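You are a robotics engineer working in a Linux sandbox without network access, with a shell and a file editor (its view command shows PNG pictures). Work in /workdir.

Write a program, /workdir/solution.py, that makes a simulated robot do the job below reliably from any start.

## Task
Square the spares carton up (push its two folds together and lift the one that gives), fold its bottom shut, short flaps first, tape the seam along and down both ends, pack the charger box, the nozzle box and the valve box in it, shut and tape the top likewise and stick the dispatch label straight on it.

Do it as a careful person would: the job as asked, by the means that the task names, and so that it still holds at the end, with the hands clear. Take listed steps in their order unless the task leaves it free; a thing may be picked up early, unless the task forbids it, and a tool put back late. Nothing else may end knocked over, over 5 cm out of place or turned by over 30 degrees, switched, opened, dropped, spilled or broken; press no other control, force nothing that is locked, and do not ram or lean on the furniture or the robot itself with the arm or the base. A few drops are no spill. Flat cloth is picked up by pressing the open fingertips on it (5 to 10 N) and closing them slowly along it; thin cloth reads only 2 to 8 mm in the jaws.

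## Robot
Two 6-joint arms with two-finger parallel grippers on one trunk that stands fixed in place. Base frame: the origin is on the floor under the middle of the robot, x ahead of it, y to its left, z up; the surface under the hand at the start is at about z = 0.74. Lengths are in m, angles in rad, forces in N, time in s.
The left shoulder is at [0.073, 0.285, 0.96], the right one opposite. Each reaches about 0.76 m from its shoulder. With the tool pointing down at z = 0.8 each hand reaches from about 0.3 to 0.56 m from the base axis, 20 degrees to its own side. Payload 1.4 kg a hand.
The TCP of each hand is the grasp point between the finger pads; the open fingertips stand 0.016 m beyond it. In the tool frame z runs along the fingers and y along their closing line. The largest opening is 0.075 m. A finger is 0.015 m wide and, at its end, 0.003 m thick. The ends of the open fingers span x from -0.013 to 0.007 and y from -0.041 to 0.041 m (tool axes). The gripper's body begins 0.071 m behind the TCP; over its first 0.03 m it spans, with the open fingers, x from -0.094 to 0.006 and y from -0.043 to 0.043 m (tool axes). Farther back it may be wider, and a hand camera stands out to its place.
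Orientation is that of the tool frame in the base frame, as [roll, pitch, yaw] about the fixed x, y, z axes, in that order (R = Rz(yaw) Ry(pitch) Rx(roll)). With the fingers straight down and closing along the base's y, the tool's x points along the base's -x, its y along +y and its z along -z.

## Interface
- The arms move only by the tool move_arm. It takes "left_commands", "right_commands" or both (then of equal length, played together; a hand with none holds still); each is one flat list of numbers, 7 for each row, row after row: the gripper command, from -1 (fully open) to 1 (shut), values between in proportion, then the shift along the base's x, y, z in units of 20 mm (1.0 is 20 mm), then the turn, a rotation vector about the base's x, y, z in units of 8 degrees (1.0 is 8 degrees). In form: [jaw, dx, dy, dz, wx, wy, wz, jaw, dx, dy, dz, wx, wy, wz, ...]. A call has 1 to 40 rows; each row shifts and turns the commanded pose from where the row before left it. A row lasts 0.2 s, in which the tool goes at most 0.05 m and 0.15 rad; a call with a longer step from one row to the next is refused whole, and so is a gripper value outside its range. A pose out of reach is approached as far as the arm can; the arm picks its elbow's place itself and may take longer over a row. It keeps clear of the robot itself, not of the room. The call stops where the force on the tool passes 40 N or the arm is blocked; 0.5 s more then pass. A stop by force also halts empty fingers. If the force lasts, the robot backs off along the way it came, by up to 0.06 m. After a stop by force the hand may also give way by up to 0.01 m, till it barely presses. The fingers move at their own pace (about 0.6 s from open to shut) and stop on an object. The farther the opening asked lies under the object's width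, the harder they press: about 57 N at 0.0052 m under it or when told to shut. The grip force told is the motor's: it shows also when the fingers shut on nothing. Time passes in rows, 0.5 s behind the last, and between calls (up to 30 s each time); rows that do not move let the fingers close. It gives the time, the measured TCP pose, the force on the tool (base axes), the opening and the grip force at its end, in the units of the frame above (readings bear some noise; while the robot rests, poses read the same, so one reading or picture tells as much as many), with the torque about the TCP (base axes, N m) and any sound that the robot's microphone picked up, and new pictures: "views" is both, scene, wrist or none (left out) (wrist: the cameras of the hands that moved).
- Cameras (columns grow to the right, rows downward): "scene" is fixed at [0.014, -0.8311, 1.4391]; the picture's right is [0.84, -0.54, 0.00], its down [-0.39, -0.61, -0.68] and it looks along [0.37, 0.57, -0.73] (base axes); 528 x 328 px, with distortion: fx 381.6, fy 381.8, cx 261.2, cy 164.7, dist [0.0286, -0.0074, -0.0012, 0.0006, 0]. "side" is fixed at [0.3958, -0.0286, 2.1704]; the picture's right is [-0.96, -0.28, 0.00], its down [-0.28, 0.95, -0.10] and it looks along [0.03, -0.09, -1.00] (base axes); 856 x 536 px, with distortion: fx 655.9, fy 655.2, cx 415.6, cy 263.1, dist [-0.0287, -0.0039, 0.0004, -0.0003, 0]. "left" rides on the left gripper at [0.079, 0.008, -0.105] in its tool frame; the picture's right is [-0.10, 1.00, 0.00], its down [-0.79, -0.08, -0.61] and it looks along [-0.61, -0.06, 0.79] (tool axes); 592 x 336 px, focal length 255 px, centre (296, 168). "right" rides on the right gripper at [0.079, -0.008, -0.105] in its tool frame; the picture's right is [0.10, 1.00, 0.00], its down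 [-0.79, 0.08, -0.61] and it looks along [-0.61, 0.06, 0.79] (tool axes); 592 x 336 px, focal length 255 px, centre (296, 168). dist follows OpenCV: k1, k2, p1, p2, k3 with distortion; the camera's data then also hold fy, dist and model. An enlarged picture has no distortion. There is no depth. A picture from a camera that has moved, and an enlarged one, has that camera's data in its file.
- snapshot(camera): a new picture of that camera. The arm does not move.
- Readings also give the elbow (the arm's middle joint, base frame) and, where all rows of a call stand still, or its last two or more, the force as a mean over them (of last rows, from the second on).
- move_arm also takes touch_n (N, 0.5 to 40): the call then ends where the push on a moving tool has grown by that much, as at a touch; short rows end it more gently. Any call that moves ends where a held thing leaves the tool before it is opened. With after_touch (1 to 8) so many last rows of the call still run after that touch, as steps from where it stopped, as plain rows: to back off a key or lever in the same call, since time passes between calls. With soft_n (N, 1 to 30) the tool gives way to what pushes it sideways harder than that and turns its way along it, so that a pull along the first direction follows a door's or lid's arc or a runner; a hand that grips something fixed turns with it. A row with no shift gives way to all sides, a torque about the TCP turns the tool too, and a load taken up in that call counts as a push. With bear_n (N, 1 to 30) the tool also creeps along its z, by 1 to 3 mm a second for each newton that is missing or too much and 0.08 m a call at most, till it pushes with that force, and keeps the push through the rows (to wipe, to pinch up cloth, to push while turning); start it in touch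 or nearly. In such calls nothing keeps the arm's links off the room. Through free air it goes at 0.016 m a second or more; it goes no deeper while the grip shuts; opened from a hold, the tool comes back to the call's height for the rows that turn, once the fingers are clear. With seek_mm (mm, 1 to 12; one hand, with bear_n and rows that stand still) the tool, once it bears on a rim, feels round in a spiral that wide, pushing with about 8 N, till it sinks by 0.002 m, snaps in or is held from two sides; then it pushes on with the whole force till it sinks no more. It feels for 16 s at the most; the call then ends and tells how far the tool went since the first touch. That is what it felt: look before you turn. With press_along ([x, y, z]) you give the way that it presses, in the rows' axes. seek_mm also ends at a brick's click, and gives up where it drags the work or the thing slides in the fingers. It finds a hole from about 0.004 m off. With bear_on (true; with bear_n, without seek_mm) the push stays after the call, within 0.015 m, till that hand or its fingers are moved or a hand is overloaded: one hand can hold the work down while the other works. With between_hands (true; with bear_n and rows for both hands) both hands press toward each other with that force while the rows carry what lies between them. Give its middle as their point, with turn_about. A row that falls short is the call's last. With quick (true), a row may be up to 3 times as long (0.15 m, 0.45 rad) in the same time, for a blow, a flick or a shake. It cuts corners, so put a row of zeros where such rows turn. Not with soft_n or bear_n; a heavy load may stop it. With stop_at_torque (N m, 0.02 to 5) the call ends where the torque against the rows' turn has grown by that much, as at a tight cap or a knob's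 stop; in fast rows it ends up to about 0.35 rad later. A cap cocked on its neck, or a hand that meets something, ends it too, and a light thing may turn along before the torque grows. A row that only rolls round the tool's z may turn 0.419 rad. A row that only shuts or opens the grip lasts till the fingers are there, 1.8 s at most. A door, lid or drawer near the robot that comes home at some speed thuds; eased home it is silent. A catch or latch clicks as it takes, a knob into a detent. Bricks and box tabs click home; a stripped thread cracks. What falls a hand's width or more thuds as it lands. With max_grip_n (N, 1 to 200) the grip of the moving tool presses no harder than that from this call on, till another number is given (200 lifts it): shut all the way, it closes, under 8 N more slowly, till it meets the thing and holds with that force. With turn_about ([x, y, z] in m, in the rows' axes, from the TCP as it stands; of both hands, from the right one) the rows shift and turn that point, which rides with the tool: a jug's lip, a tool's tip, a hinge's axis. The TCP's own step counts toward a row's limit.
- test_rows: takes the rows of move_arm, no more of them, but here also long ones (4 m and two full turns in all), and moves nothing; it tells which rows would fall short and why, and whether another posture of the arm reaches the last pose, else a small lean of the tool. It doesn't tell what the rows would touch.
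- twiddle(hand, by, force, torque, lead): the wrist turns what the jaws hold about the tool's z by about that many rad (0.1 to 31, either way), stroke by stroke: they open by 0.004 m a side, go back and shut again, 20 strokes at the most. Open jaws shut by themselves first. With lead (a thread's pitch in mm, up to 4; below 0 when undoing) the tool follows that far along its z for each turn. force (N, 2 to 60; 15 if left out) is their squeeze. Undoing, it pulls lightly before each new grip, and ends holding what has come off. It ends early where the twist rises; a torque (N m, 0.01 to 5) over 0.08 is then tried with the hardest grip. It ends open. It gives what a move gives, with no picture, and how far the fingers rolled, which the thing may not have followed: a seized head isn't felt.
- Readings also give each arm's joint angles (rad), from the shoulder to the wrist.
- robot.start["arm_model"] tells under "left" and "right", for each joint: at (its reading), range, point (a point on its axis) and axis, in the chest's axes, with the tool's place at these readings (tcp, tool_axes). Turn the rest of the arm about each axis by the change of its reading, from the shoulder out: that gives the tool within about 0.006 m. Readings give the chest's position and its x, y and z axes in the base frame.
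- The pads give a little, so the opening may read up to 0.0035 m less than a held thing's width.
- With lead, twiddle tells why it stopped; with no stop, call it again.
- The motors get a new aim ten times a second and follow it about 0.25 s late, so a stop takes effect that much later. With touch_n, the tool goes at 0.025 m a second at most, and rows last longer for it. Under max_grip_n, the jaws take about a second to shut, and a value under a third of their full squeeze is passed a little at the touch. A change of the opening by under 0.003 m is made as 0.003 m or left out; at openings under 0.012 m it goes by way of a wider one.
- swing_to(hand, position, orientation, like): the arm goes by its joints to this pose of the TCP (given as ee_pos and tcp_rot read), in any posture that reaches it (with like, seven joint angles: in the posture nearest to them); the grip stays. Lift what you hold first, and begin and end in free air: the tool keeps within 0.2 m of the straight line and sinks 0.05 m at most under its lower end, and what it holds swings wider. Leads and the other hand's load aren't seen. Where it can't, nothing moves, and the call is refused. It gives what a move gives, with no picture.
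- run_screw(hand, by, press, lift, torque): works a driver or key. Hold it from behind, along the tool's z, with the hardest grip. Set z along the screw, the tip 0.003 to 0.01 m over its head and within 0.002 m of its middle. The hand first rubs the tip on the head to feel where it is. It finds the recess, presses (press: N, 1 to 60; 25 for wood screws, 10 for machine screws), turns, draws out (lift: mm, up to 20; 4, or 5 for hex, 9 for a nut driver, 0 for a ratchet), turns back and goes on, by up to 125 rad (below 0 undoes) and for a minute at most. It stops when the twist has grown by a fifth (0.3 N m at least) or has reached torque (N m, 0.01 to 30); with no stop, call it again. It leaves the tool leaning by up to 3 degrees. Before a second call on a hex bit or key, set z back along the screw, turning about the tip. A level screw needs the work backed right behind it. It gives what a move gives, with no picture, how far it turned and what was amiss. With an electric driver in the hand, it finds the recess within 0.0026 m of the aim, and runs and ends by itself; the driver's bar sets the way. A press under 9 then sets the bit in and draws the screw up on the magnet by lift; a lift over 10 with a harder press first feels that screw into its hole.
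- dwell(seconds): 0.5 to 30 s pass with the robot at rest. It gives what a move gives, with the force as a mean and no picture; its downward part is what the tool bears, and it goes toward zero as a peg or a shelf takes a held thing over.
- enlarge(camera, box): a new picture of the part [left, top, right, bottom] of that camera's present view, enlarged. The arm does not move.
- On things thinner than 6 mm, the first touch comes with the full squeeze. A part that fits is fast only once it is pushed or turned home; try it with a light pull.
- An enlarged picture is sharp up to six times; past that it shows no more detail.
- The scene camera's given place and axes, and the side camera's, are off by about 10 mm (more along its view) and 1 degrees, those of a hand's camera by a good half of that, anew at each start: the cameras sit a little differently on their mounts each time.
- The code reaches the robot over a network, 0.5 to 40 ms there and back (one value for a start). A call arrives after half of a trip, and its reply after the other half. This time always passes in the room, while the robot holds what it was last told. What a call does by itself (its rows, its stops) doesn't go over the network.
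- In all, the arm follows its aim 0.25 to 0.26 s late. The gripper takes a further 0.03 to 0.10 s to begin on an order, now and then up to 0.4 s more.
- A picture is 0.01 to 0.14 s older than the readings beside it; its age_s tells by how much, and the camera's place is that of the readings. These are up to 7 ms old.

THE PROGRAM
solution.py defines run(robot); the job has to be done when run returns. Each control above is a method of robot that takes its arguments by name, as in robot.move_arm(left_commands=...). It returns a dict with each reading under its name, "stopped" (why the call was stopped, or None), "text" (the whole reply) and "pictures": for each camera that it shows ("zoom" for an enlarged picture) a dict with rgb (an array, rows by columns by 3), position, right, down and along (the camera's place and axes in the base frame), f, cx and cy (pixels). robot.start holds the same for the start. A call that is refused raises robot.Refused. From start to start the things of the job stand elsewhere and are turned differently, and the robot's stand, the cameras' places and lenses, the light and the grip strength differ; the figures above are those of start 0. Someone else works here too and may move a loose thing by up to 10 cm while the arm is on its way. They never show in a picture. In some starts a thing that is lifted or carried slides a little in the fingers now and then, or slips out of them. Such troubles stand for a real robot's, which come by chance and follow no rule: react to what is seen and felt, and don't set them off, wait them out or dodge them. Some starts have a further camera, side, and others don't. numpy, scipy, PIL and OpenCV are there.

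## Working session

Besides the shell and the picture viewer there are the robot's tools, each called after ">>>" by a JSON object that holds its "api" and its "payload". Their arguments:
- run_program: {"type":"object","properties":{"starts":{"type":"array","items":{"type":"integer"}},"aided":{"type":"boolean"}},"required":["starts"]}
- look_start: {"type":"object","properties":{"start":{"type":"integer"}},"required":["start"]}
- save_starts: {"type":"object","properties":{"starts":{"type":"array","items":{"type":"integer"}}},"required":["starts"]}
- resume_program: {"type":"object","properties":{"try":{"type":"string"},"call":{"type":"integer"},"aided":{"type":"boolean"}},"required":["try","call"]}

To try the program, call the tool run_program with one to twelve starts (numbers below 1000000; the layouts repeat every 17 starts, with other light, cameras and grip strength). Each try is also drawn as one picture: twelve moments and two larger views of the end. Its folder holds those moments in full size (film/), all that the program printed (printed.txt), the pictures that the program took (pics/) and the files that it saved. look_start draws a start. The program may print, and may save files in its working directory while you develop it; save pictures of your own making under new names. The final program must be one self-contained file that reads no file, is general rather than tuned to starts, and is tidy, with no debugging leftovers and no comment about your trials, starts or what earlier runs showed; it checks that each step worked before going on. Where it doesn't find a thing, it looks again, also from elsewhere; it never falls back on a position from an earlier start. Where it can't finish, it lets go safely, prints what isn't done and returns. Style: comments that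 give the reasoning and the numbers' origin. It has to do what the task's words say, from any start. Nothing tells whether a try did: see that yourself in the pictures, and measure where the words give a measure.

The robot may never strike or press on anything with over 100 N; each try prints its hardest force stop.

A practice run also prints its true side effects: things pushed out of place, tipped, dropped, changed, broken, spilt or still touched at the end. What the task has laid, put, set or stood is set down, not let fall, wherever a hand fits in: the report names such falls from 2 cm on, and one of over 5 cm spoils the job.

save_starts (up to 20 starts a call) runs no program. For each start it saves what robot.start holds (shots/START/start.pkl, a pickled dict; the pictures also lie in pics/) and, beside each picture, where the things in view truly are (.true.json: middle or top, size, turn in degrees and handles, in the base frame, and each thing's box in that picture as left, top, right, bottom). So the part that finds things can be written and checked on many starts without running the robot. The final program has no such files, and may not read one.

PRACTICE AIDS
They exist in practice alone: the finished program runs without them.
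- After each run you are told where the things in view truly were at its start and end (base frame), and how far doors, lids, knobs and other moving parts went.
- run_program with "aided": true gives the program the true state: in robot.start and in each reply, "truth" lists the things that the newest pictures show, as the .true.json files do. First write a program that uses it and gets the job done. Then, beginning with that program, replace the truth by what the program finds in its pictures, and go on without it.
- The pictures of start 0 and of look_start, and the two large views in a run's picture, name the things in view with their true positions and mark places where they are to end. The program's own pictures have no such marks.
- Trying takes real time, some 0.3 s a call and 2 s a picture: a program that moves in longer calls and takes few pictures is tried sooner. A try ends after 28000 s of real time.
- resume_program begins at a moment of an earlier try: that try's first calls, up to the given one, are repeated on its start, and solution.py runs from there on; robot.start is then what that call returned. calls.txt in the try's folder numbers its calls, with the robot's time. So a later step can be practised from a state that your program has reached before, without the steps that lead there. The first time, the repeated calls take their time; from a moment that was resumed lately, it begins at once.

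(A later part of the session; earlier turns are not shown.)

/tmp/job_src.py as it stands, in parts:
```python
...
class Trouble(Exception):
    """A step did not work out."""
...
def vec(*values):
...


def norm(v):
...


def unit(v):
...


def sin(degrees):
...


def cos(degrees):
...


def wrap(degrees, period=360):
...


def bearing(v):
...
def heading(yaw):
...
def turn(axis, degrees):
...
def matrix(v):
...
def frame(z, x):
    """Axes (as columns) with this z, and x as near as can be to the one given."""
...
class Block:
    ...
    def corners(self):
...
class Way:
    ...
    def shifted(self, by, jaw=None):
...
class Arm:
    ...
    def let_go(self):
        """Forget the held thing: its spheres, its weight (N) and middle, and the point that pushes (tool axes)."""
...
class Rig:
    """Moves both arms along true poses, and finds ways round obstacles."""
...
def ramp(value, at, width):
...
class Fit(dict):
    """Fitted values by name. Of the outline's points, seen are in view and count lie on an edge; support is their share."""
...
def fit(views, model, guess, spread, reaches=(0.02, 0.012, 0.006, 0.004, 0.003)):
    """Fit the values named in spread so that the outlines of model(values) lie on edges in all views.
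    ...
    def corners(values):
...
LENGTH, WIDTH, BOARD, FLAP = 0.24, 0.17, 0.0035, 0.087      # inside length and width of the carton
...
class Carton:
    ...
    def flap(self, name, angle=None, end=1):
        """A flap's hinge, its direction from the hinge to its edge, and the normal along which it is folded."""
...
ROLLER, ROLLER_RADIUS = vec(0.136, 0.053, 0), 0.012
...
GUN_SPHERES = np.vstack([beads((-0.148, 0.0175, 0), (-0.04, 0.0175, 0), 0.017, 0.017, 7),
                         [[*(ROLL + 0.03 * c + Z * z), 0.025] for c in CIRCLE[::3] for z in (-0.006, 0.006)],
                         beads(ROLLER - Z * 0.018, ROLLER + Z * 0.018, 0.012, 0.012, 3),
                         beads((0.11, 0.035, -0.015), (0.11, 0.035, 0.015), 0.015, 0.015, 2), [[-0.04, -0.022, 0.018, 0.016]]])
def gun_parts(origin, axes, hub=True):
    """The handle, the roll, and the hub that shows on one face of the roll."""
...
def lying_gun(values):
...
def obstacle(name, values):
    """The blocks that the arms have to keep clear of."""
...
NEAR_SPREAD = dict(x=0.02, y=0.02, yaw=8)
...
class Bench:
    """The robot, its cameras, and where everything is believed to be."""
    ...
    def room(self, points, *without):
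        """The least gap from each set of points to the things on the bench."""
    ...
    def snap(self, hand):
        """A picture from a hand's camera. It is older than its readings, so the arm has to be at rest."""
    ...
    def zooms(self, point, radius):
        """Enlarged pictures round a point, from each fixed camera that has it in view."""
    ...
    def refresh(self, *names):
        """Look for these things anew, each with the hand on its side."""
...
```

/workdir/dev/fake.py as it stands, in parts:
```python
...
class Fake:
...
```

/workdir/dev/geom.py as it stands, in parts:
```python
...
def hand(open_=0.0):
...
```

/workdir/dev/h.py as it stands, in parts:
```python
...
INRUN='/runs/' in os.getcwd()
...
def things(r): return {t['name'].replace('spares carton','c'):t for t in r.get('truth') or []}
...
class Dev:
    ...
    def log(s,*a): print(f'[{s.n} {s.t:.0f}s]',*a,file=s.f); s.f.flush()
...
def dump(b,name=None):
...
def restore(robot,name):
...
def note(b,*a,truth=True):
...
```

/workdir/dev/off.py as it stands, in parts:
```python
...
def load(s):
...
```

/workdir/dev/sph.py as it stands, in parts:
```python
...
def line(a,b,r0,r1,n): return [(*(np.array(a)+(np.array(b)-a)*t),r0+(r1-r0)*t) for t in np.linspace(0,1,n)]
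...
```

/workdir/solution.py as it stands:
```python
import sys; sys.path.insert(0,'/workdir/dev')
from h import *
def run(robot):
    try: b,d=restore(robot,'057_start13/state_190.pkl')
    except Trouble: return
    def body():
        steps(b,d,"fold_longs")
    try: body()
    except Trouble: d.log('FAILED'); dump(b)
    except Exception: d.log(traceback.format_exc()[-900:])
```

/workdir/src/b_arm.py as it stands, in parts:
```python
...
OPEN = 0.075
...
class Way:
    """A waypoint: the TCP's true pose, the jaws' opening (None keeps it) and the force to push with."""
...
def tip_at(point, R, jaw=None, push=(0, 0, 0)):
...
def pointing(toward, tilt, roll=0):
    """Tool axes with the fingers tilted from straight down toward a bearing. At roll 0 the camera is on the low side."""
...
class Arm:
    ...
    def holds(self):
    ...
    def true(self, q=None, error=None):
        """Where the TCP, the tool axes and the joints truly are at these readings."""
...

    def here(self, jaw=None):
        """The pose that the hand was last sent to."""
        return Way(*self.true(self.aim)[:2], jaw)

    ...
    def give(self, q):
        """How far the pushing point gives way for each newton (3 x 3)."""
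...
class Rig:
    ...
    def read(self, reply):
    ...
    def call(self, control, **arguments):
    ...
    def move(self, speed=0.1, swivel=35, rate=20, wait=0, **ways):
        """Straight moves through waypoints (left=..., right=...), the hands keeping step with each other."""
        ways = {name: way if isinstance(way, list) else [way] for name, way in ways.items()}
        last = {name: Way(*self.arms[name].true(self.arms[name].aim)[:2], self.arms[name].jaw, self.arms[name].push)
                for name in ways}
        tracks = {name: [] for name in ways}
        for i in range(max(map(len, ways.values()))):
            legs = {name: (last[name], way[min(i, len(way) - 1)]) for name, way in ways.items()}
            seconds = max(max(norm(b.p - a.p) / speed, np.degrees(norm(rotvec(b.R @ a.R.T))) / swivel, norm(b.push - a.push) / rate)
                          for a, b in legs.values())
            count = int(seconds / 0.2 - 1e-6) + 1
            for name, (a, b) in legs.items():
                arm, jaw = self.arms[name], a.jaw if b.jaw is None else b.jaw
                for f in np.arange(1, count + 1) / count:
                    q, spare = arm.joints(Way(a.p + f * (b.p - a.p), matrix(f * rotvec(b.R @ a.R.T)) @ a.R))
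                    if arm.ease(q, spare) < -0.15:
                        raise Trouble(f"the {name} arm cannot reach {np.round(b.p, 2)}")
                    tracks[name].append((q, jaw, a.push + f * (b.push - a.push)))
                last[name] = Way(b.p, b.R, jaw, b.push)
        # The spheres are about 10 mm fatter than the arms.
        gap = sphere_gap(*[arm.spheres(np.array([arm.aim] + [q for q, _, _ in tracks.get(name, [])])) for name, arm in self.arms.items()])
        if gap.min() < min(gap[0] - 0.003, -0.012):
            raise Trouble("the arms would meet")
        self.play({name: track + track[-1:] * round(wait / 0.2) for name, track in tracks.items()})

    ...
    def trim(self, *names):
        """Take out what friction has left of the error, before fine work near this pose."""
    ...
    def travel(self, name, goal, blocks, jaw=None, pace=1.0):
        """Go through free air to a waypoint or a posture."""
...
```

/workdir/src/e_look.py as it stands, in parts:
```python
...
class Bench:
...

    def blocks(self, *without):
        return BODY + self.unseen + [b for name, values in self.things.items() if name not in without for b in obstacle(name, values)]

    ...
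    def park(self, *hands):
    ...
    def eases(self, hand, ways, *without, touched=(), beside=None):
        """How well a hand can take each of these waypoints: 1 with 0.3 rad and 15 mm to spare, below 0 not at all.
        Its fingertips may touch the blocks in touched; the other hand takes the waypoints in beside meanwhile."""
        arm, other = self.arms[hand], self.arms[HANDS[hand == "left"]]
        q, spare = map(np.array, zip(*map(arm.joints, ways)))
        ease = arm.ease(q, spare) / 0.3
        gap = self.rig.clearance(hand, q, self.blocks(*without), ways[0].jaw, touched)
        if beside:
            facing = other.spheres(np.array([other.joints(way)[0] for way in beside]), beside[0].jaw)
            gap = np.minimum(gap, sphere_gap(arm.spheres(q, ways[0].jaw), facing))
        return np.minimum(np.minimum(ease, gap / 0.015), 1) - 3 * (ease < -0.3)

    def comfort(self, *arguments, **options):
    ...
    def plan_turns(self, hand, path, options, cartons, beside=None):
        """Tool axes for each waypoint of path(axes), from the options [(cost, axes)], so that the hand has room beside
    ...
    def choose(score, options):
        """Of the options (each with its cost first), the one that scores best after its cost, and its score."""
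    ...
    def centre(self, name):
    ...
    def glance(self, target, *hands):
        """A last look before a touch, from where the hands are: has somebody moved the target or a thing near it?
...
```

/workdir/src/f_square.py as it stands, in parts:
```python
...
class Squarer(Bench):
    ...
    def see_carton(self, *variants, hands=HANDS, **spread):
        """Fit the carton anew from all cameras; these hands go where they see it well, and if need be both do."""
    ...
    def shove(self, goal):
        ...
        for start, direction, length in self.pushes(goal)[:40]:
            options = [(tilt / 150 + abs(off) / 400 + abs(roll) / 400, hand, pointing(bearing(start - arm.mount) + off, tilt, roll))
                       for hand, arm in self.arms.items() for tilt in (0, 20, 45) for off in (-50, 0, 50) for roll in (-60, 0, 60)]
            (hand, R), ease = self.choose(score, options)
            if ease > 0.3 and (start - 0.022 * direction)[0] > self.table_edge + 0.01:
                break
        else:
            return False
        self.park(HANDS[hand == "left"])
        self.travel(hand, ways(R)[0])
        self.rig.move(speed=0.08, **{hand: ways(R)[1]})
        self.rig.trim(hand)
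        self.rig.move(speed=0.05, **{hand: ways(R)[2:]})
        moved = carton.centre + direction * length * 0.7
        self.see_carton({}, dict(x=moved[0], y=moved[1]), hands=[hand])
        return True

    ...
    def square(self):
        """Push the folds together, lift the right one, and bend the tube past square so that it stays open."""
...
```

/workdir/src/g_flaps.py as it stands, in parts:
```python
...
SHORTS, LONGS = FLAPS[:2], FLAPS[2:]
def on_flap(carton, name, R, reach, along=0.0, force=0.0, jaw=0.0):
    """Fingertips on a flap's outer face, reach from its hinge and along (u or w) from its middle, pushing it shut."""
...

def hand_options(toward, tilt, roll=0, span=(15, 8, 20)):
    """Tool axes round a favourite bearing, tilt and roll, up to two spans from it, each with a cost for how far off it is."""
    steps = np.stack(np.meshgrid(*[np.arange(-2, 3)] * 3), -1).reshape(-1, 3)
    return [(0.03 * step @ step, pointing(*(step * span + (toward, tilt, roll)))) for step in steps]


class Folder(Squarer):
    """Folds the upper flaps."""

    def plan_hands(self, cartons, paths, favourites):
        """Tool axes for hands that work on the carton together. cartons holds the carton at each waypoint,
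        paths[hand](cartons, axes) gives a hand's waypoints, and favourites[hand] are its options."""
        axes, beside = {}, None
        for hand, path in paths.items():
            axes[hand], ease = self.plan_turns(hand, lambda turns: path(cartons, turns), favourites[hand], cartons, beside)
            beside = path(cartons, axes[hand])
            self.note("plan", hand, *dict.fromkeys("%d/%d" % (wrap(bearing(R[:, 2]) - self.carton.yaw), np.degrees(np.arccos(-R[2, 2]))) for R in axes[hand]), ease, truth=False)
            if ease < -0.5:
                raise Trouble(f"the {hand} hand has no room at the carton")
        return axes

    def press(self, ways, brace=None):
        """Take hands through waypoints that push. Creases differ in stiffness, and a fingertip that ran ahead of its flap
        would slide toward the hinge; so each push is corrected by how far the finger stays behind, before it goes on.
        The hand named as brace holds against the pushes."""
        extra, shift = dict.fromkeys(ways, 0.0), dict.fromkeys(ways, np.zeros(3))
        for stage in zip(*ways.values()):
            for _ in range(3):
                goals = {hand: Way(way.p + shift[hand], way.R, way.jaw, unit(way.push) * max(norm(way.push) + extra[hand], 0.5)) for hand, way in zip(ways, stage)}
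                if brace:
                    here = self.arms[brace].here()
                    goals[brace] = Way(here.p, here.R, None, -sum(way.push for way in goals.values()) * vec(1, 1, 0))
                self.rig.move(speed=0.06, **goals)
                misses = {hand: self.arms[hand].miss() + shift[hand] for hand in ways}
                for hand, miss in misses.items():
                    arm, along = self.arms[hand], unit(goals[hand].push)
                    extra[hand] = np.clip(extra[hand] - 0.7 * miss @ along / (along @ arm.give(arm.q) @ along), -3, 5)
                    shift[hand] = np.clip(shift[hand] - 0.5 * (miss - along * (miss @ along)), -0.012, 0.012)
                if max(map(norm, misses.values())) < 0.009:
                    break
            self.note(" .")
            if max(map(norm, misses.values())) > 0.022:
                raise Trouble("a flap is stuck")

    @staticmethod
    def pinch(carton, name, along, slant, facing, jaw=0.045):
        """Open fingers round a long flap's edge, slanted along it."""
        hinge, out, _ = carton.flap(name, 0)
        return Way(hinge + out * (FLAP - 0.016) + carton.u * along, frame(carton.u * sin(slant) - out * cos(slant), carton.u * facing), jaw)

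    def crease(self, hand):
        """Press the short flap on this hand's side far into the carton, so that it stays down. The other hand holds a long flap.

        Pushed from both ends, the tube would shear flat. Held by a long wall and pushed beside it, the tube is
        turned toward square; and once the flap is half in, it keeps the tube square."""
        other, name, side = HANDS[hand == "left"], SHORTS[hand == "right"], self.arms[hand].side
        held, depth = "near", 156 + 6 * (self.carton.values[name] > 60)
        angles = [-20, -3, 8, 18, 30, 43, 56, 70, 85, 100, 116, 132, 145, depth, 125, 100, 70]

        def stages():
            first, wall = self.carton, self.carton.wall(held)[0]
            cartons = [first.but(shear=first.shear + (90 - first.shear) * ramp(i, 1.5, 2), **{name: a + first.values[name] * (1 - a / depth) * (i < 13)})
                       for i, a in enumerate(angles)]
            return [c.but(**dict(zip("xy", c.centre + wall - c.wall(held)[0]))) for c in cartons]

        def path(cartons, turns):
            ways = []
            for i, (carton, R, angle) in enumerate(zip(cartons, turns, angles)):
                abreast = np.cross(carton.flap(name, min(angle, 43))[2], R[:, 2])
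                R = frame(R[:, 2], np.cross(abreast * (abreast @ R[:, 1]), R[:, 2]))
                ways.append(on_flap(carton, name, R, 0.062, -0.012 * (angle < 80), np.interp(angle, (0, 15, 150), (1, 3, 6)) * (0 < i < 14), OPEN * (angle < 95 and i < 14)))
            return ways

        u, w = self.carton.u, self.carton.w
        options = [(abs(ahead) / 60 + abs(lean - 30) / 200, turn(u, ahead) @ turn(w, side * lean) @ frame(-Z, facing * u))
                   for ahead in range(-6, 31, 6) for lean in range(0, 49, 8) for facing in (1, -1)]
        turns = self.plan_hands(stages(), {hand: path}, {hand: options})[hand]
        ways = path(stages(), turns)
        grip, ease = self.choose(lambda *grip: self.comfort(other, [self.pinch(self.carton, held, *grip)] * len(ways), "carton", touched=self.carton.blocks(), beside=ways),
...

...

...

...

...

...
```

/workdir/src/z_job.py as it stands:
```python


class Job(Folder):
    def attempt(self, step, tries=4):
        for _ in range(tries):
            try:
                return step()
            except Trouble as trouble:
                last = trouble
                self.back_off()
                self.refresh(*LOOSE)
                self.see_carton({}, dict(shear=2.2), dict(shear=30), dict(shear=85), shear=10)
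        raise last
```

```bash
cd /workdir; python - <<'E'
import re
s=open('src/g_flaps.py').read()
i=s.index('class Folder(Squarer):')
head=s[:i]
head=head.replace('''def hand_options(toward''','''def hand_options(toward''')
new='''class Folder(Squarer):
    """Folds the upper flaps."""

    def press(self, hand, ways):
        """Take a hand through waypoints that push. Creases differ in stiffness, and a fingertip that ran ahead of its flap
        would slide toward the hinge; so each push is corrected by how far the finger stays behind, before it goes on.
        If the other hand is on the carton, it holds against the push."""
        arm, other = self.arms[hand], self.other(hand)
        extra, shift = 0.0, np.zeros(3)
        for way in ways:
            along = unit(way.push)
            for _ in range(3):
                goals = {hand: Way(way.p + shift, way.R, way.jaw, along * max(norm(way.push) + extra, 0.5))}
                if other.holds() or other.push.any():
                    goals[other.name] = other.here(push=vec(*-goals[hand].push[:2], other.push[2]))
                self.rig.move(speed=0.06, **goals)
                miss = arm.miss() + shift
                extra = np.clip(extra - 0.7 * miss @ along / (along @ arm.give(arm.q) @ along), -3, 5)
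                shift = np.clip(shift - 0.5 * (miss - along * (miss @ along)), -0.012, 0.012)
                if norm(miss) < 0.009:
                    break
            self.note(" .")
            if norm(miss) > 0.022:
                raise Trouble("a flap is stuck")

    @staticmethod
    def pinch(carton, along, slant, facing):
        """Open fingers round the near flap's edge, slanted along it."""
        hinge, out, _ = carton.flap("near", 0)
        return Way(hinge + out * (FLAP - 0.016) + carton.u * along, frame(carton.u * sin(slant) - out * cos(slant), carton.u * facing), 0.045)

    def unpinch(self, hand):
        if self.arms[hand].holds():
            self.rig.move(**{hand: self.arms[hand].here()})
            self.rig.grip(hand, 0.045)
            self.rig.move(**{hand: self.arms[hand].here().back(0.05)})

    def come_to(self, hand, name, angles, contact, options, pinches=()):
        """Bring a hand before a flap, and give its waypoints for pushing the flap through these angles and letting it back.
        contact(carton, axes, angle, pushing) gives one waypoint, and options are the tool axes to choose from.
        An empty carton slides at under 1 N, so the other hand first pinches the near flap at one of the places in pinches."""
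        other, peak = self.other(hand), np.argmax(angles)

        def stages():
            # The tube turns square about its near wall while the first short flap goes in.
            first, wall = self.carton, self.carton.wall("near")[0]
            cartons = [first.but(shear=first.shear + (90 - first.shear) * ramp(i, 1.5, 2), **{name: a + first.values[name] * (1 - a / angles[peak]) * (i < peak)})
                       for i, a in enumerate(angles)]
            return [c.but(**dict(zip("xy", c.centre + wall - c.wall("near")[0]))) for c in cartons]

        def path(cartons, turns):
            return [contact(carton, R, a, 0 < i <= peak) for i, (carton, R, a) in enumerate(zip(cartons, turns, angles))]

        cartons = stages()
        turns, ease = self.plan_turns(hand, lambda turns: path(cartons, turns), options, cartons, [other.here(other.jaw)] * len(angles) * int(other.push.any()))
        self.note("plan", hand, *dict.fromkeys("%d/%d" % (wrap(bearing(R[:, 2]) - self.carton.yaw), np.degrees(np.arccos(-R[2, 2]))) for R in turns), ease, truth=False)
        if ease < -0.5:
            raise Trouble(f"the {hand} hand has no room at the carton")
        ways = path(cartons, turns)
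        if pinches:
            grip, ease = self.choose(lambda *grip: self.comfort(other.name, [self.pinch(self.carton, *grip)] * len(ways), "carton", touched=self.carton.blocks(), beside=ways),
                                     [(2 * abs(along - pinches[0]), along, other.side * -slant, facing) for along in pinches for slant in range(-20, 61, 10) for facing in (1, -1)])
            self.note("pinch", grip, ease, truth=False)
            self.park(hand)
            self.travel(other.name, self.pinch(self.carton, *grip).back(0.05))
        self.travel(hand, ways[0].back(0.02))
        self.glance("carton", *HANDS)
        ways = path(stages(), turns)
        self.rig.move(speed=0.06, **{hand: ways[0]}, **({other.name: self.pinch(self.carton, *grip)} if pinches else {}))
        self.rig.trim(hand)
        if pinches and self.rig.grip(other.name, 0) < 0.0012:
            raise Trouble("the near flap was missed")
        self.things["carton"] = stages()[peak].values
        return ways[1:]

    def let_back(self, hand, name, ways, angle):
        """A hand lets its flap spring back to about this angle, and leaves."""
        other = self.other(hand)
        self.rig.move(speed=0.06, **{hand: ways + [ways[-1].back(0.04)], other.name: other.here(push=other.push * Z)})
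        self.things["carton"] = dict(self.carton.values, **{name: angle})

    def push_short(self, hand, depth):
        """Press the short flap on this hand's side to that angle; gives the waypoints for letting it back.

        Pushed from both ends, the tube would shear flat. Held by its near wall and pushed by two open fingertips
        abreast, it turns square; and once the flap is half in, that keeps it square."""
        name, side, u, w = SHORTS[hand == "right"], self.arms[hand].side, self.carton.u, self.carton.w
        angles = [a for a in (-20, -3, 8, 18, 30, 43, 56, 70, 85, 100, 116, 132, 145) if a < depth - 6] + [depth]
        back = [a for a in (125, 100, 70) if a < depth]

        def contact(carton, R, angle, pushing):
            abreast = np.cross(carton.flap(name, min(angle, 43))[2], R[:, 2])
            R = frame(R[:, 2], np.cross(abreast * (abreast @ R[:, 1]), R[:, 2]))
            return on_flap(carton, name, R, 0.062, -0.012 * (angle < 80), np.interp(angle, (0, 15, 150), (1, 3, 6)) * pushing, OPEN * (angle < 80 and (pushing or angle < 0)))

        options = [(abs(ahead) / 60 + abs(lean - 30) / 200, turn(u, ahead) @ turn(w, side * lean) @ frame(-Z, facing * u))
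                   for ahead in range(-6, 31, 6) for lean in range(0, 49, 8) for facing in (1, -1)]
        ways = self.come_to(hand, name, angles + back, contact, options, (-side * 0.06, -side * 0.09))
        self.press(hand, ways[:-len(back)])
        return ways[-len(back):]

    def crease(self, hand):
        """Press a short flap far into the carton, so that it stays down: a crease keeps 0.65 of a bend beyond 15 degrees."""
        name = SHORTS[hand == "right"]
        self.let_back(hand, name, self.push_short(hand, 156 + 6 * (self.carton.values[name] > 60)), 88)
        self.unpinch(self.other(hand).name)
        self.see_carton(hands=[])

    def fold_longs(self):
        """Fold the far flap and then the near one right down. Let go, they come half way back and keep the short flaps in.
        If the right hand is holding its short flap down, it leaves once the far flap has come over that."""
        angles, yaw, right = [-20, 0, 8, 17, 28, 40, 52, 64, 77, 90, 70, 40], self.carton.yaw, self.arms["right"]

        def contact(name, along):
            return lambda carton, R, angle, pushing: on_flap(carton, name, R, np.interp(angle, (40, 80), (0.074, 0.066)), along,
                                                             np.interp(angle, (0, 15, 77, 90), (1, 3, 4, 8)) * pushing)

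        far = self.come_to("left", "far", angles, contact("far", -0.02), hand_options(yaw + 8, 58, 0, (8, 6, 10)),
                           (0.03, 0.06, 0.09) * (not right.push.any() and self.carton.values["near"] < 15))
        self.press("left", far[:5])
        if right.push.any() and not right.holds():
            self.rig.move(speed=0.06, right=[right.here(), right.here().back(0.12)], left=self.arms["left"].here(push=-2 * Z))
        # With nothing to hold against it, the push has to go straight down.
        self.press("left", [way if right.holds() else Way(way.p, way.R, 0, -Z * norm(way.push)) for way in far[5:-2]])
        self.rig.move(left=self.arms["left"].here(push=-9 * Z))
        self.unpinch("right")
        near = self.come_to("right", "near", angles, contact("near", 0.03), hand_options(yaw + 125, 42))
        self.press("right", near[:-2])
        self.rig.call("dwell", seconds=5)       # a crease that is held takes a little more set
        self.let_back("right", "near", near[-2:], 50)
        self.let_back("left", "far", far[-2:], 50)
        self.see_carton(hands=[])

    def hold_shut(self):
        """The left hand's open fingertips come down astride the seam, shut both long flaps and keep them so."""
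        def stages():
            first = min(self.carton.values[name] for name in LONGS)
            return [self.carton.but(**dict.fromkeys(LONGS, angle)) for angle in np.linspace(first, 90, 5)[[0, 0, 1, 2, 3, 4]]]

        def path(turns):
            ways = []
            for i, (carton, R) in enumerate(zip(stages(), turns)):
                hinge, out, _ = carton.flap("far")
                jaw = np.clip(WIDTH + 0.13 * out @ carton.w, 0.05, OPEN)
                height = hinge[2] + out[2] * (WIDTH - jaw) / 2 / -(out @ carton.w) + 0.007 + 0.03 * (i == 0)
                ways.append(tip_at(vec(*carton.centre[:2], height) - carton.u * 0.06, R, jaw, -Z * (0, 1, 4, 6, 8, 11)[i]))
            return ways

        options = [(abs(tilt - 55) / 100, pointing(self.carton.yaw + off, tilt)) for off in (0, 8) for tilt in range(35, 66, 5)]
        turns, ease = self.plan_turns("left", path, options, stages())
        self.note("plan hold", *dict.fromkeys("%d/%d" % (wrap(bearing(R[:, 2]) - self.carton.yaw), np.degrees(np.arccos(-R[2, 2]))) for R in turns), ease, truth=False)
        self.travel("left", path(turns)[0])
        self.glance("carton", "left")
        self.rig.trim("left")
        self.press("left", path(turns)[1:])
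        self.things["carton"] = stages()[-1].values
        self.see_carton(hands=[])
        if min(self.carton.values[name] for name in LONGS) < 84:
            raise Trouble("the long flaps are not shut")
'''
open('src/g_flaps.py','w').write(head+new)
s=open('src/b_arm.py').read()
s=s.replace('''    def here(self, jaw=None):
        """The pose that the hand was last sent to."""
        return Way(*self.true(self.aim)[:2], jaw)''','''    def here(self, jaw=None, push=(0, 0, 0)):
        """The pose that the hand was last sent to."""
        return Way(*self.true(self.aim)[:2], jaw, push)''')
s=s.replace('''        last = {name: Way(*self.arms[name].true(self.arms[name].aim)[:2], self.arms[name].jaw, self.arms[name].push)
                for name in ways}''','''        last = {name: arm.here(arm.jaw, arm.push) for name, arm in self.arms.items()}''')
open('src/b_arm.py','w').write(s)
s=open('src/e_look.py').read()
s=s.replace('''    def blocks(self, *without):''','''    def other(self, hand):
        return self.arms[HANDS[hand == "left"]]

    def blocks(self, *without):''')
s=s.replace('''arm, other = self.arms[hand], self.arms[HANDS[hand == "left"]]''','''arm, other = self.arms[hand], self.other(hand)''')
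open('src/e_look.py','w').write(s)
s=open('src/f_square.py').read()
s=s.replace('''self.park(HANDS[hand == "left"])''','''self.park(self.other(hand).name)''')
open('src/f_square.py','w').write(s)
E
ls runs/057_start13/*.pkl | grep state; dev/R 057_start13/state_190 'steps(b,d,"fold_longs","hold_shut")'; python dev/dry.py | grep -v '\] \+\. ' | cut -c1-200
```

```text
runs/057_start13/state_190.pkl
runs/057_start13/state_222.pkl
[190 0s] Traceback (most recent call last):
  File "/workdir/dev/h.py", line 85, in steps
    getattr(b,n)() if isinstance(n,str) else n(); dump(b); d.log('DONE',n if isinstance(n,str) else '')
    ~~~~~~~~~~~~^^
  File "/tmp/job_src.py", line 1641, in fold_longs
    (0.03, 0.06, 0.09) * (not right.push.any() and self.carton.values["near"] < 15))
    ~~~~~~~~~~~~~~~~~~~^~~~~~~~~~~~~~~~~~~~~~~~~~~~~~~~~~~~~~~~~~~~~~~~~~~~~~~~~~~~
TypeError: can't multiply sequence by non-int of type 'numpy.bool'

[190 0s] cpu 0
sim 0
```

```bash
cd /workdir; python - <<'E'
s=open('src/g_flaps.py').read()
s=s.replace('''(0.03, 0.06, 0.09) * (not right.push.any() and self.carton.values["near"] < 15))''','''() if right.push.any() or self.carton.values["near"] > 15 else (0.03, 0.06, 0.09))''')
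open('src/g_flaps.py','w').write(s)
E
python dev/dry.py | grep -v '\] \+\. ' | cut -c1-200
```

```text
[190 0s] plan left 8/52 8/58 0.764 |  |
[190 0s] pinch [0.09, 20, 1] 0.866 |  |
[209 0s] plan right 125/42 1.0 |  | l miss[0 0 0] felt[ 0  0 -9]
[224 0s] DONE fold_longs
[224 0s] plan hold 0/54 1.0 |  |
[231 0s] DONE hold_shut
[231 0s] cpu 2
sim 58
```

```bash
cd /workdir; cat > src/h_tape.py <<'E'


# ---------------------------------------------------------------------------------------------
# Taping
# ---------------------------------------------------------------------------------------------

GUN_GRIP, GUN_MIDDLE, GUN_WEIGHT = vec(-0.049, 0.0175, 0.002), vec(0.015, 0, 0), 5.4    # gripped as near to its middle as the handle allows
# The roller's way from the right end over the top to the left end. Each station gives its middle's place (to the left of the
# top's middle, and above it), the gun's lean (0: nose down, 90: nose back along the seam), and the push (to the left, down).
# Tape sticks where the roller presses with 3 N. At 35 degrees back from a face, the blade cuts it.
END = LENGTH / 2 + BOARD + ROLLER_RADIUS
BEFORE = (-END - 0.03, -0.05, -12, 0, 0)
UP_THE_END = [(-END, -0.05, -12, 1, 0), (-END, -0.05, -12, 5, 0), (-END, -0.025, -8, 5, 0), (-END, -0.006, -2, 5, 0.5),
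              (-END + 0.003, 0.008, 2, 3.5, 3.5), (-END + 0.015, 0.012, 5, 0.5, 5.5), (-0.09, 0.012, 8, 0, 6), (-0.06, 0.012, 8, 0, 6), (-0.03, 0.012, 8, 0, 6)]
ALONG_THE_TOP = [(s, 0.012, lean, 0, 6) for s, lean in ((-0.01, 18), (0.01, 28), (0.03, 38), (0.05, 47), (0.07, 56), (0.09, 64), (0.11, 70))]
DOWN_THE_END = [(END - 0.015, 0.012, 70, -0.5, 5.5), (END - 0.003, 0.008, 70, -3.5, 3.5), (END, -0.006, 70, -5, 0.5), (END, -0.03, 67, -5, 0),
                (END, -0.06, 64, -5, 0), (END, -0.062, 56, -4, 0), (END, -0.062, 48, -3, 0)]
AWAY = [(END + 0.02, -0.06, 48, 0, 0), (END + 0.02, 0.05, 40, 0, 0)]


def held_gun(values):
    """The gun's origin and axes in tool axes, when it has slid and turned in the jaws by these values."""
    axes = matrix(values["turned"]) @ frame(vec(sin(values["slant"]), 0, cos(values["slant"])), X).T
    return values["slid"] - axes @ GUN_GRIP, axes


class Taper(Folder):
    """Works the tape gun with the right hand, which grips its handle from the side with the camera toward the nose."""

    def carry_gun(self, grasp):
        arm, (origin, axes) = self.arms["right"], held_gun(grasp)
        self.grasp = grasp
        arm.cargo = np.c_[origin + GUN_SPHERES[:, :3] @ axes.T, GUN_SPHERES[:, 3]]
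        arm.weight, arm.weight_at, arm.point = GUN_WEIGHT, origin + axes @ GUN_MIDDLE, origin + axes @ ROLLER

    def gun_at(self, origin, axes, push=(0, 0, 0)):
        """The right hand's waypoint for this pose of the gun."""
        held_origin, held_axes = held_gun(self.grasp)
        R = axes @ held_axes.T
        return Way(origin - R @ held_origin, R, 0, push)

    def station(self, along, height, lean, ahead, down):
        carton = self.carton
        axes = turn(carton.w, -lean) @ np.column_stack([-Z, -carton.u, carton.w])
        return self.gun_at(carton.top - carton.u * along + Z * height - axes @ ROLLER, axes, -carton.u * ahead - Z * down)

    def take_gun(self):
        """If the wrist cannot roll as far as the gun lies, the jaws come a little askew and turn it as they shut."""
        def ways(askew):
            origin, axes = lying_gun(self.things["gun"])
            way = self.gun_at(origin + axes @ GUN_GRIP - turn(Z, askew) @ axes @ GUN_GRIP, turn(Z, askew) @ axes)
            return [way.back(0.07, 0.06), way.back(0, 0.06), way.shifted(Z * 0.07)]

        self.park("left")
        self.refresh("gun")
        self.grasp = dict(slant=5, slid=np.zeros(3), turned=np.zeros(3))
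        (askew,), ease = self.choose(lambda askew: self.comfort("right", ways(askew), "gun"), [(abs(a) / 25, a) for a in range(-21, 22, 3)])
        self.note("gun", askew, ease, truth=False)
        self.travel("right", ways(askew)[0])
        self.glance("gun", "right")
        over, at, lifted = ways(askew)
        self.rig.move(speed=0.06, right=at.back(0.03))
        self.rig.trim("right")
        self.rig.move(speed=0.05, right=at)
        if not 0.017 < self.rig.grip("right", 0) < 0.027:
            raise Trouble("the gun's handle was missed")
        self.home = dict(self.things.pop("gun"))
        self.home["yaw"] += askew
        self.carry_gun(self.grasp)
        self.rig.move(speed=0.06, right=lifted)

    def see_gun(self):
        """Measure how the gun sits in the jaws: it can slide along them and turn about their closing line."""
        def model(values):
            origin, axes = held_gun(values)
            return gun_parts(p + R @ origin, R @ axes, hub=False)

        arm = self.arms["right"]
        views = [self.snap("right")] + self.zooms(arm.here().p, 0.2)
        if not arm.holds():
            raise Trouble("the gun has slipped out")
        p, R, _ = arm.true()
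        for view in views:
            view.screens = self.blocks()
        spread = dict(slid=vec(0.015, 0.001, 0.008), turned=vec(0.02, 0.15, 0.02))
        best = max((fit(views, model, dict(self.grasp, slid=self.grasp["slid"] + X * d), spread) for d in (0, 0.02, 0.04, -0.02)), key=Fit.merit)
        self.note_gun(best, views)
        self.carry_gun(best)

    def return_gun(self):
        origin, axes = lying_gun(self.home)
        self.travel("right", self.gun_at(origin + Z * 0.07, axes))
        self.see_gun()
        self.rig.move(speed=0.06, right=self.gun_at(origin + Z * 0.012, axes))
        self.rig.trim("right")
        self.rig.move(speed=0.03, right=self.gun_at(origin - Z * 0.003, axes))
        self.arms["right"].let_go()
        self.things["gun"] = self.home
        self.rig.move(right=self.arms["right"].here())
        self.rig.grip("right", 0.06)
        self.rig.move(right=self.arms["right"].here().back(0.08))

    def roll(self, stations):
        """Take the roller through stations, while the left hand bears down on the carton and takes half of the sideways push."""
        left = self.arms["left"]
        for station in stations:
            way = self.station(*station)
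            self.rig.move(speed=0.04, swivel=20, right=way, left=left.here(push=vec(*-way.push[:2] / 2, left.push[2])))
            self.note(" .", station[:3], truth=False)

    def anchor(self, ways):
        """The left hand's shut fingertips on the far flap, out of the way of the gun as the right hand takes these waypoints."""
        carton = self.carton

        def way(along, R):
            return tip_at(carton.top + carton.u * along + carton.w * 0.062 + Z * 0.004, R, 0, -9 * Z)

        options = [(cost + abs(along + 0.05), along, R) for cost, R in hand_options(carton.yaw - 38, 55, -30, (10, 8, 15)) for along in (-0.07, -0.04)]
        best, ease = self.choose(lambda *o: self.comfort("left", [way(*o)] * len(ways), "carton", touched=carton.blocks(), beside=ways), options)
        self.note("anchor", best[0], wrap(bearing(best[1][:, 2]) - carton.yaw), ease, truth=False)
        return way(*best)

    def tape(self):
        """Tape the seam in one stroke: up the right end, along the top and down the left end."""
        left = self.arms["left"]
        self.take_gun()
        self.hold_shut()
        self.travel("right", self.station(*BEFORE))
        self.see_gun()
        self.rig.move(right=self.station(*BEFORE))
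        self.rig.trim("right")
        self.roll(UP_THE_END)
        self.note("up")
        anchor = self.anchor([self.station(*s) for s in ALONG_THE_TOP + DOWN_THE_END + AWAY])
        self.rig.move(left=[left.here(), left.here().shifted(Z * 0.03), anchor.shifted(Z * 0.03), anchor.shifted(0)])
        self.rig.move(left=anchor)
        self.note("anchored")
        self.roll(ALONG_THE_TOP + DOWN_THE_END + AWAY)
        self.rig.move(left=[left.here(), left.here().shifted(Z * 0.05)])
        self.note("taped")
        self.return_gun()
E
sed -i 's/class Job(Folder)/class Job(Taper)/' src/z_job.py
cat >> dev/h.py <<'E'

def note_gun(b,f,views):
    d=b.rig.robot; t=d.T.get('red tape gun'); p,R,_=b.arms['right'].true(); o,a=held_gun(f)
    d.log('held gun slid',np.round(f['slid']*1e3),'turned',np.round(np.degrees(f['turned'])),'(%.2f %d)'%(f.support,f.count),'| vs truth',np.round((p+R@o-t['centre'])*1e3) if t and 'red tape gun' in d.fresh else '-')
    if INRUN:
        for v in views: v.maps={}
        pickle.dump((f,views,d.T),open(f'gun_{d.n}.pkl','wb'))
Bench.note_gun=note_gun
E
cat > dev/stubs.py <<'E'
Taper.see_gun=lambda s:None
_g=Rig.grip
def _grip(r,n,o,force=200):
    w=_g(r,n,o,force); f=sys._getframe(1).f_code.co_name
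    return 0.021 if f=='take_gun' else w
Rig.grip=_grip
E
dev/R 057_start13/state_190 'steps(b,d,"fold_longs","tape")
print(b.things["gun"])
for sl in (-5,0,5,10,15):
    b.grasp["slant"]=sl; b.carry_gun(b.grasp); print(sl,why(b,"right",[b.station(*s) for s in [BEFORE]+UP_THE_END[-1:]+ALONG_THE_TOP[2::4]+DOWN_THE_END[2::2]+AWAY],"carton"))'; python dev/dry.py | grep -v '\] \+\. ' | cut -c1-250
```

```text
[190 0s] plan left 8/52 8/58 0.764 |  |
[190 0s] pinch [0.09, 20, 1] 0.866 |  |
[209 0s] plan right 125/42 1.0 |  | l miss[0 0 0] felt[ 0  0 -9]
[224 0s] DONE fold_longs
[227 0s] gun 21 -3.523 |  |
[229 0s] trouble: the right arm cannot reach [ 0.5 -0.6  0.8] ['tape:1807', 'take_gun:1743', 'move:375']
[229 0s] FAILED
[229 0s] cpu 3
{'x': 0.5510066645639431, 'y': -0.5931410322287456, 'yaw': -7.194399137802873}
-5 J5 0.32 self 103 | J3 0.55 self 116 | J3 0.52 body 97 | J5 0.35 body 15 | J5 0.31 body 4 | J4 0.30 body 8 | J5 0.38 body 25 | J5 0.34 body 18 | J5 0.39 body 28
0 J5 0.30 self 111 | J3 0.64 self 116 | J3 0.60 body 93 | J5 0.26 body 10 | J5 0.22 body 3 | J5 0.23 body 6 | J5 0.30 body 22 | J5 0.27 body 16 | J5 0.33 body 25
5 J5 0.30 self 115 | J3 0.73 self 115 | J5 0.61 body 90 | J5 0.17 body 7 | J5 0.13 body 0 | J5 0.15 body 3 | J5 0.24 body 21 | J5 0.21 body 12 | J5 0.28 body 23
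10 J5 0.31 self 116 | J3 0.83 self 113 | J5 0.56 body 86 | J5 0.09 body 8 | J5 0.06 body -2 | J5 0.08 body 1 | J5 0.19 body 19 | J5 0.16 body 11 | J5 0.24 body 23
15 J5 0.33 self 114 | J3 0.93 self 110 | J5 0.51 body 84 | J5 0.02 body 5 | J5 -0.01 body -1 | J5 0.02 body 2 | J5 0.15 body 18 | J5 0.12 body 13 | J5 0.21 body 22
sim 72
```

```bash
cd /workdir; ls runs/039_start0 | head -20; grep -l "red tape gun" -r runs/00* runs/01* --include=*.txt --include=*.json -s | head -5; cat > /tmp/g.py <<'E'
import sys; sys.path.insert(0,'dev')
from fake import *
L={}
for f in sorted(glob.glob('runs/039_start*/data.pkl')):
    n=int(f.split('start')[1].split('/')[0]); T=pickle.load(open(f,'rb'))[0]
    if not isinstance(T,dict): T=things(dict(truth=T))
    g=T.get('red tape gun'); l=T.get('carton leaflet'); L[n]=T
    if g:
        c=np.array(g['centre'])+heading(g['yaw'])*-0.049; print(n,g['centre'][:2],g['yaw'],'need %.0f'%(bearing(c-vec(.06,-.3,0))+62-g['yaw']),l and (l['centre'][:2],l['yaw']))
pickle.dump(L,open('dev/truths.pkl','wb'))
E
python /tmp/g.py
```

```text
calls.txt
data.pkl
film
film.png
job_src.txt
log.txt
pics
printed.txt
solution.py
runs/002_start16/printed.txt
runs/005_start10/log.txt
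runs/005_start10/truth_13.json
runs/005_start10/truth_12.json
runs/005_start10/truth_15.json
0 [0.475, -0.716] 21.0 need -9 ([0.703, -0.324], -79.0)
1 [0.527, -0.571] 2.0 need 27 ([0.777, -0.22], -98.0)
10 [0.479, -0.576] 10.0 need 14 ([0.839, -0.25], -90.0)
12 [0.533, -0.667] 18.0 need 2 None
13 [0.551, -0.593] -7.0 need 36 None
14 [0.499, -0.621] 1.0 need 21 ([0.84, -0.269], -94.0)
16 [0.557, -0.485] 4.0 need 35 None
3 [0.594, -0.507] 30.0 need 7 ([0.851, -0.069], -107.0)
5 [0.521, -0.608] -8.0 need 34 None
7 [0.359, -0.615] 25.0 need -16 ([0.656, -0.246], -91.0)
8 [0.439, -0.547] 21.0 need 3 ([0.668, -0.138], -80.0)
9 [0.529, -0.676] 10.0 need 10 None
```

```bash
cd /workdir; python - <<'E'
s=open('src/h_tape.py').read()
s=s.replace('''GUN_GRIP, GUN_MIDDLE, GUN_WEIGHT = vec(-0.049, 0.0175, 0.002), vec(0.015, 0, 0), 5.4    # gripped as near to its middle as the handle allows
''','''GUN_MIDDLE, GUN_WEIGHT = vec(0.015, 0, 0), 5.4
# Grips on the handle: the TCP's place and the tool's axes in the gun's axes, and how far the gun has since slid and turned.
# For taping it is held near its middle, with the camera toward the nose; only so can the wrist take it over both ends.
TAPING = dict(at=vec(-0.049, 0.0175, 0.002), tool=np.eye(3), slid=np.zeros(3), turned=np.zeros(3))
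SHIFTING = dict(TAPING, at=vec(-0.08, 0.0175, 0.002), tool=frame(vec(sin(25), 0, cos(25)), -X))
''')
s=s.replace('''    """The gun's origin and axes in tool axes, when it has slid and turned in the jaws by these values."""
    axes = matrix(values["turned"]) @ frame(vec(sin(values["slant"]), 0, cos(values["slant"])), X).T
    return values["slid"] - axes @ GUN_GRIP, axes
''','''    """The gun's origin and axes, in tool axes."""
    axes = matrix(grasp["turned"]) @ grasp["tool"].T
    return grasp["slid"] - axes @ grasp["at"], axes


def gun_at(grasp, origin, axes, jaw=0, push=(0, 0, 0)):
    """The hand's waypoint for this pose of the gun."""
    held_origin, held_axes = held_gun(grasp)
    R = axes @ held_axes.T
    return Way(origin - R @ held_origin, R, jaw, push)
''').replace("def held_gun(values)","def held_gun(grasp)")
i=s.index('    def gun_at(self'); j=s.index('    def station(')
s=s[:i]+s[j:]
s=s.replace("return self.gun_at(carton.top - carton.u * along + Z * height - axes @ ROLLER, axes, -carton.u","return gun_at(self.grasp, carton.top - carton.u * along + Z * height - axes @ ROLLER, axes, 0, -carton.u")
i=s.index('    def take_gun('); j=s.index('    def see_gun(')
s=s[:i]+'''    def gun_ease(self, grasp, values):
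        way = gun_at(grasp, *lying_gun(values), 0.06)
        return self.comfort("right", [way.back(0.07), way], "gun")

    def grip_gun(self, grasp):
        def way(distance):
            return gun_at(grasp, *lying_gun(self.things["gun"]), 0.06).back(distance)

        self.travel("right", way(0.07))
        self.glance("gun", "right")
        self.rig.move(speed=0.06, right=way(0.03))
        self.rig.trim("right")
        self.rig.move(speed=0.05, right=way(0))
        if not 0.017 < self.rig.grip("right", 0) < 0.027:
            raise Trouble("the gun's handle was missed")

    def leave_gun(self, values):
        arm = self.arms["right"]
        arm.let_go()
        self.things["gun"] = values
        self.rig.move(right=arm.here())
        self.rig.grip("right", 0.06)
        self.rig.move(right=arm.here().back(0.08))

    def shift_gun(self, goal):
        """Slide the gun over the table to another place."""
        self.grip_gun(SHIFTING)
        first = self.things["gun"]
        self.rig.move(speed=0.06, swivel=20, right=[gun_at(SHIFTING, *lying_gun({k: first[k] + f * (goal[k] - first[k]) for k in NEAR_SPREAD})) for f in (0.33, 0.67, 1)])
        self.leave_gun(goal)
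        self.refresh("gun")

    def take_gun(self):
        """Pick the gun up. Where the wrist cannot roll as far as that needs, the gun is first turned on the table."""
        def score(goal):
            sweep = [b.corners() for f in (0.5, 1) for b in obstacle("gun", {k: first[k] + f * (goal[k] - first[k]) for k in NEAR_SPREAD})]
            return min(self.gun_ease(TAPING, goal), self.gun_ease(SHIFTING, goal), self.room(np.vstack(sweep), "gun") / 0.03, (goal["x"] - self.table_edge - 0.1) / 0.05)

        self.park("left")
        self.refresh("gun")
        first = self.things["gun"]
        if self.gun_ease(TAPING, first) < 0.3:
            (goal,), ease = self.choose(score, [(2 * np.hypot(dx, dy) + twist / 150, dict(x=first["x"] + dx, y=first["y"] + dy, yaw=first["yaw"] + twist))
                                                for dx in (0, -0.04, -0.08) for dy in (-0.04, 0, 0.04) for twist in range(0, 61, 10)])
            self.note("shift gun", np.array([goal[k] - first[k] for k in NEAR_SPREAD]), ease, truth=False)
            self.shift_gun(goal)
        self.grip_gun(TAPING)
        self.gun_place = self.things.pop("gun")
        self.carry_gun(TAPING)
        self.rig.move(speed=0.06, right=self.arms["right"].here().shifted(Z * 0.07))

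'''+s[j:]
i=s.index('    def return_gun('); j=s.index('    def roll(')
s=s[:i]+'''    def return_gun(self):
        origin, axes = lying_gun(self.gun_place)
        self.travel("right", gun_at(self.grasp, origin + Z * 0.07, axes))
        self.see_gun()
        self.rig.move(speed=0.06, right=gun_at(self.grasp, origin + Z * 0.012, axes))
        self.rig.trim("right")
        self.rig.move(speed=0.03, right=gun_at(self.grasp, origin - Z * 0.003, axes))
        self.leave_gun(self.gun_place)

'''+s[j:]
s=s.replace("Works the tape gun with the right hand, which grips its handle from the side with the camera toward the nose.","Works the tape gun with the right hand.")
open('src/h_tape.py','w').write(s)
E
sed -i 's/take_gun/grip_gun/' dev/stubs.py
dev/R 057_start13/state_190 'steps(b,d,"fold_longs","tape")'; python dev/dry.py | grep -v '\] \+\. ' | cut -c1-250
cat > /tmp/g.py <<'E'
import sys; sys.path.insert(0,'dev')
from fake import *
import h
def read(r,reply):
    for a in r.arms.values():
        if a.aim is not None: a.q=a.aim; a.width=max(a.jaw,0.003)
Rig.read=read
Bench.refit=lambda *a,**k:True; Bench.snap=lambda *a:None; Bench.zooms=lambda *a:[]
exec(open('/workdir/dev/stubs.py').read())
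for n,T in pickle.load(open('dev/truths.pkl','rb')).items():
    b,d=restore(Fake(13),'057_start13/state_190.pkl'); g=T['red tape gun']; b.things['gun']=dict(x=g['centre'][0],y=g['centre'][1],yaw=g['yaw']); b.table_edge=.15
    print(n,end=' ')
    try: b.take_gun(); print('.')
    except Trouble: pass
E
python /tmp/g.py
```

```text
[190 0s] plan left 8/52 8/58 0.764 |  |
[190 0s] pinch [0.09, 20, 1] 0.866 |  |
[209 0s] plan right 125/42 1.0 |  | l miss[0 0 0] felt[ 0  0 -9]
[224 0s] DONE fold_longs
[227 0s] shift gun [-0.08  0.04 50.  ] 1.0 |  |
[244 0s] plan hold 0/54 1.0 |  |
[263 0s] up |  | l miss[0 0 0] felt[  0   0 -11] r miss[0 0 0] felt[ 0  0 -6]
[263 0s] anchor -0.07 -28.0 0.34 |  | l miss[0 0 0] felt[  0   0 -11] r miss[0 0 0] felt[ 0  0 -6]
[265 0s] anchored |  | l miss[0 0 0] felt[ 0  0 -9] r miss[0 0 0] felt[ 0  0 -6]
[280 0s] trouble: the arms would meet ['tape:1846', 'roll:1816', 'move:381']
[280 0s] FAILED
[280 0s] cpu 5
sim 151
0 [193 0s] shift gun [-0.08  0.04  0.  ] 0.858 |  |
[193 0s] trouble: the right arm cannot reach its goal ['shift_gun:1759', 'grip_gun:1741', 'travel:939', 'travel:477']
1 [193 0s] shift gun [-0.08 -0.04 30.  ] 1.0 |  |
.
10 [193 0s] shift gun [-0.04 -0.04 20.  ] 1.0 |  |
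.
12 [193 0s] shift gun [-0.08  0.04 10.  ] 0.725 |  |
.
13 [193 0s] shift gun [-0.08  0.04 50.  ] 1.0 |  |
.
14 [193 0s] shift gun [-0.08  0.   30.  ] 1.0 |  |
.
16 [193 0s] shift gun [-0.08  0.   40.  ] 1.0 |  |
.
3 [193 0s] shift gun [-0.08  0.04 20.  ] 1.0 |  |
.
5 [193 0s] shift gun [-0.08  0.   40.  ] 1.0 |  |
.
7 .
8 [193 0s] shift gun [ 0.  0. 20.] 1.0 |  |
.
9 [193 0s] shift gun [-0.08  0.04 10.  ] 0.52 |  |
.
```

```bash
cd /workdir; python - <<'E'
s=open('src/h_tape.py').read()
s=s.replace('''SHIFTING = dict(TAPING, at=vec(-0.08, 0.0175, 0.002), tool=frame(vec(sin(25), 0, cos(25)), -X))
''','''# For sliding it over the table, the hand is the other way round, and may lean to reach farther.
SHIFTING = [(abs(aside) / 30 + abs(slant - 25) / 60 - 4 * (along + 0.08), dict(TAPING, at=vec(along, 0.0175, 0.002), tool=turn(X, aside) @ frame(vec(sin(slant), 0, cos(slant)), -X)))
            for along in (-0.08, -0.11, -0.135) for slant in (15, 25, 35) for aside in (0, -10, -20)]
''')
s=s.replace('''        self.grip_gun(SHIFTING)
        first = self.things["gun"]
        self.rig.move(speed=0.06, swivel=20, right=[gun_at(SHIFTING, *lying_gun({k: first[k] + f * (goal[k] - first[k]) for k in NEAR_SPREAD})) for f in (0.33, 0.67, 1)])
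''','''        (grasp,), ease = self.choose(lambda grasp: min(self.gun_ease(grasp, values) for values in (self.things["gun"], goal)), SHIFTING)
        self.note("shifting", grasp["at"][0], grasp["tool"][:, 2], ease, truth=False)
        self.grip_gun(grasp)
        self.rig.move(speed=0.06, swivel=20, right=[gun_at(grasp, *lying_gun(between(self.things["gun"], goal, f))) for f in (0.33, 0.67, 1)])
''')
s=s.replace('''obstacle("gun", {k: first[k] + f * (goal[k] - first[k]) for k in NEAR_SPREAD})]''','''obstacle("gun", between(first, goal, f))]''')
s=s.replace('''self.gun_ease(SHIFTING, goal), self.room''','''self.room''')
s=s.replace('''class Taper(Folder):''','''def between(first, last, share):
    return {name: first[name] + share * (last[name] - first[name]) for name in ("x", "y", "yaw")}


class Taper(Folder):''')
open('src/h_tape.py','w').write(s)
E
python /tmp/g.py | grep -v '^\.' | cut -c1-100;  python dev/dry.py | tail -8| cut -c1-150
```

```text
0 [193 0s] shift gun [-0.08  0.04  0.  ] 0.858 |  |
[193 0s] shifting -0.08 [0.423 0.31  0.852] 1.0 |  |
1 [193 0s] shift gun [-0.08 -0.04 30.  ] 1.0 |  |
[193 0s] shifting -0.08 [0.423 0.    0.906] 1.0 |  |
10 [193 0s] shift gun [-0.04 -0.04 20.  ] 1.0 |  |
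[193 0s] shifting -0.08 [0.423 0.    0.906] 1.0 |  |
12 [193 0s] shift gun [-0.08  0.04 10.  ] 0.725 |  |
[193 0s] shifting -0.08 [0.423 0.157 0.893] 0.914 |  |
13 [193 0s] shift gun [-0.08  0.04 50.  ] 1.0 |  |
[193 0s] shifting -0.08 [0.423 0.    0.906] 1.0 |  |
14 [193 0s] shift gun [-0.08  0.   30.  ] 1.0 |  |
[193 0s] shifting -0.08 [0.423 0.    0.906] 1.0 |  |
16 [193 0s] shift gun [-0.08  0.   40.  ] 1.0 |  |
[193 0s] shifting -0.08 [0.423 0.    0.906] 1.0 |  |
3 [193 0s] shift gun [-0.08  0.04 20.  ] 1.0 |  |
[193 0s] shifting -0.08 [0.423 0.    0.906] 0.881 |  |
5 [193 0s] shift gun [-0.08  0.   40.  ] 1.0 |  |
[193 0s] shifting -0.08 [0.423 0.    0.906] 1.0 |  |
7 .
8 [193 0s] shift gun [ 0.  0. 20.] 1.0 |  |
[193 0s] shifting -0.08 [0.423 0.    0.906] 1.0 |  |
9 [193 0s] shift gun [-0.08  0.04 10.  ] 0.52 |  |
[193 0s] shifting -0.11 [0.574 0.    0.819] 1.0 |  |
[277 0s]  . (0.1355, -0.06, 64) |  | l miss[0 0 0] felt[-1  2 -9] r miss[0 0 0] felt[ 2 -5  0]
[278 0s]  . (0.1355, -0.062, 56) |  | l miss[0 0 0] felt[-1  2 -9] r miss[0 0 0] felt[ 2 -4  0]
[279 0s]  . (0.1355, -0.062, 48) |  | l miss[0 0 0] felt[-1  1 -9] r miss[0 0 0] felt[ 1 -3  0]
[280 0s]  . (0.1555, -0.06, 48) |  | l miss[0 0 0] felt[ 0  0 -9]
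[280 0s] trouble: the arms would meet ['tape:1853', 'roll:1823', 'move:381']
[280 0s] FAILED
[280 0s] cpu 5
sim 151
```

```bash
cd /workdir; python - <<'E'
s=open('src/h_tape.py').read()
s=s.replace('''AWAY = [(END + 0.02, -0.06, 48, 0, 0), (END + 0.02, 0.05, 40, 0, 0)]''','''AWAY = [(END + 0.025, -0.06, 50, 0, 0)]''')
s=s.replace('''        self.note("taped")
''','''        self.note("taped")
        self.park("left")
''')
open('src/h_tape.py','w').write(s)
E
python dev/dry.py | grep -v '\] \+\. ' | cut -c1-150 | tail -7; dev/R 057_start13/state_190 'steps(b,d,"fold_longs","tape")
b.park("right"); m=b.carton.top
b.look("right",m+b.carton.u*.1,.25,1,(38,45)); b.park("right"); b.look("left",m-b.carton.u*.1,.25,1,(38,45)); b.zooms(m,.2)'
```

```text
[263 0s] up |  | l miss[0 0 0] felt[  0   0 -11] r miss[0 0 0] felt[ 0  0 -6]
[263 0s] anchor -0.07 -28.0 0.34 |  | l miss[0 0 0] felt[  0   0 -11] r miss[0 0 0] felt[ 0  0 -6]
[265 0s] anchored |  | l miss[0 0 0] felt[ 0  0 -9] r miss[0 0 0] felt[ 0  0 -6]
[281 0s] taped |  |
[290 0s] DONE tape
[290 0s] cpu 6
sim 174
```

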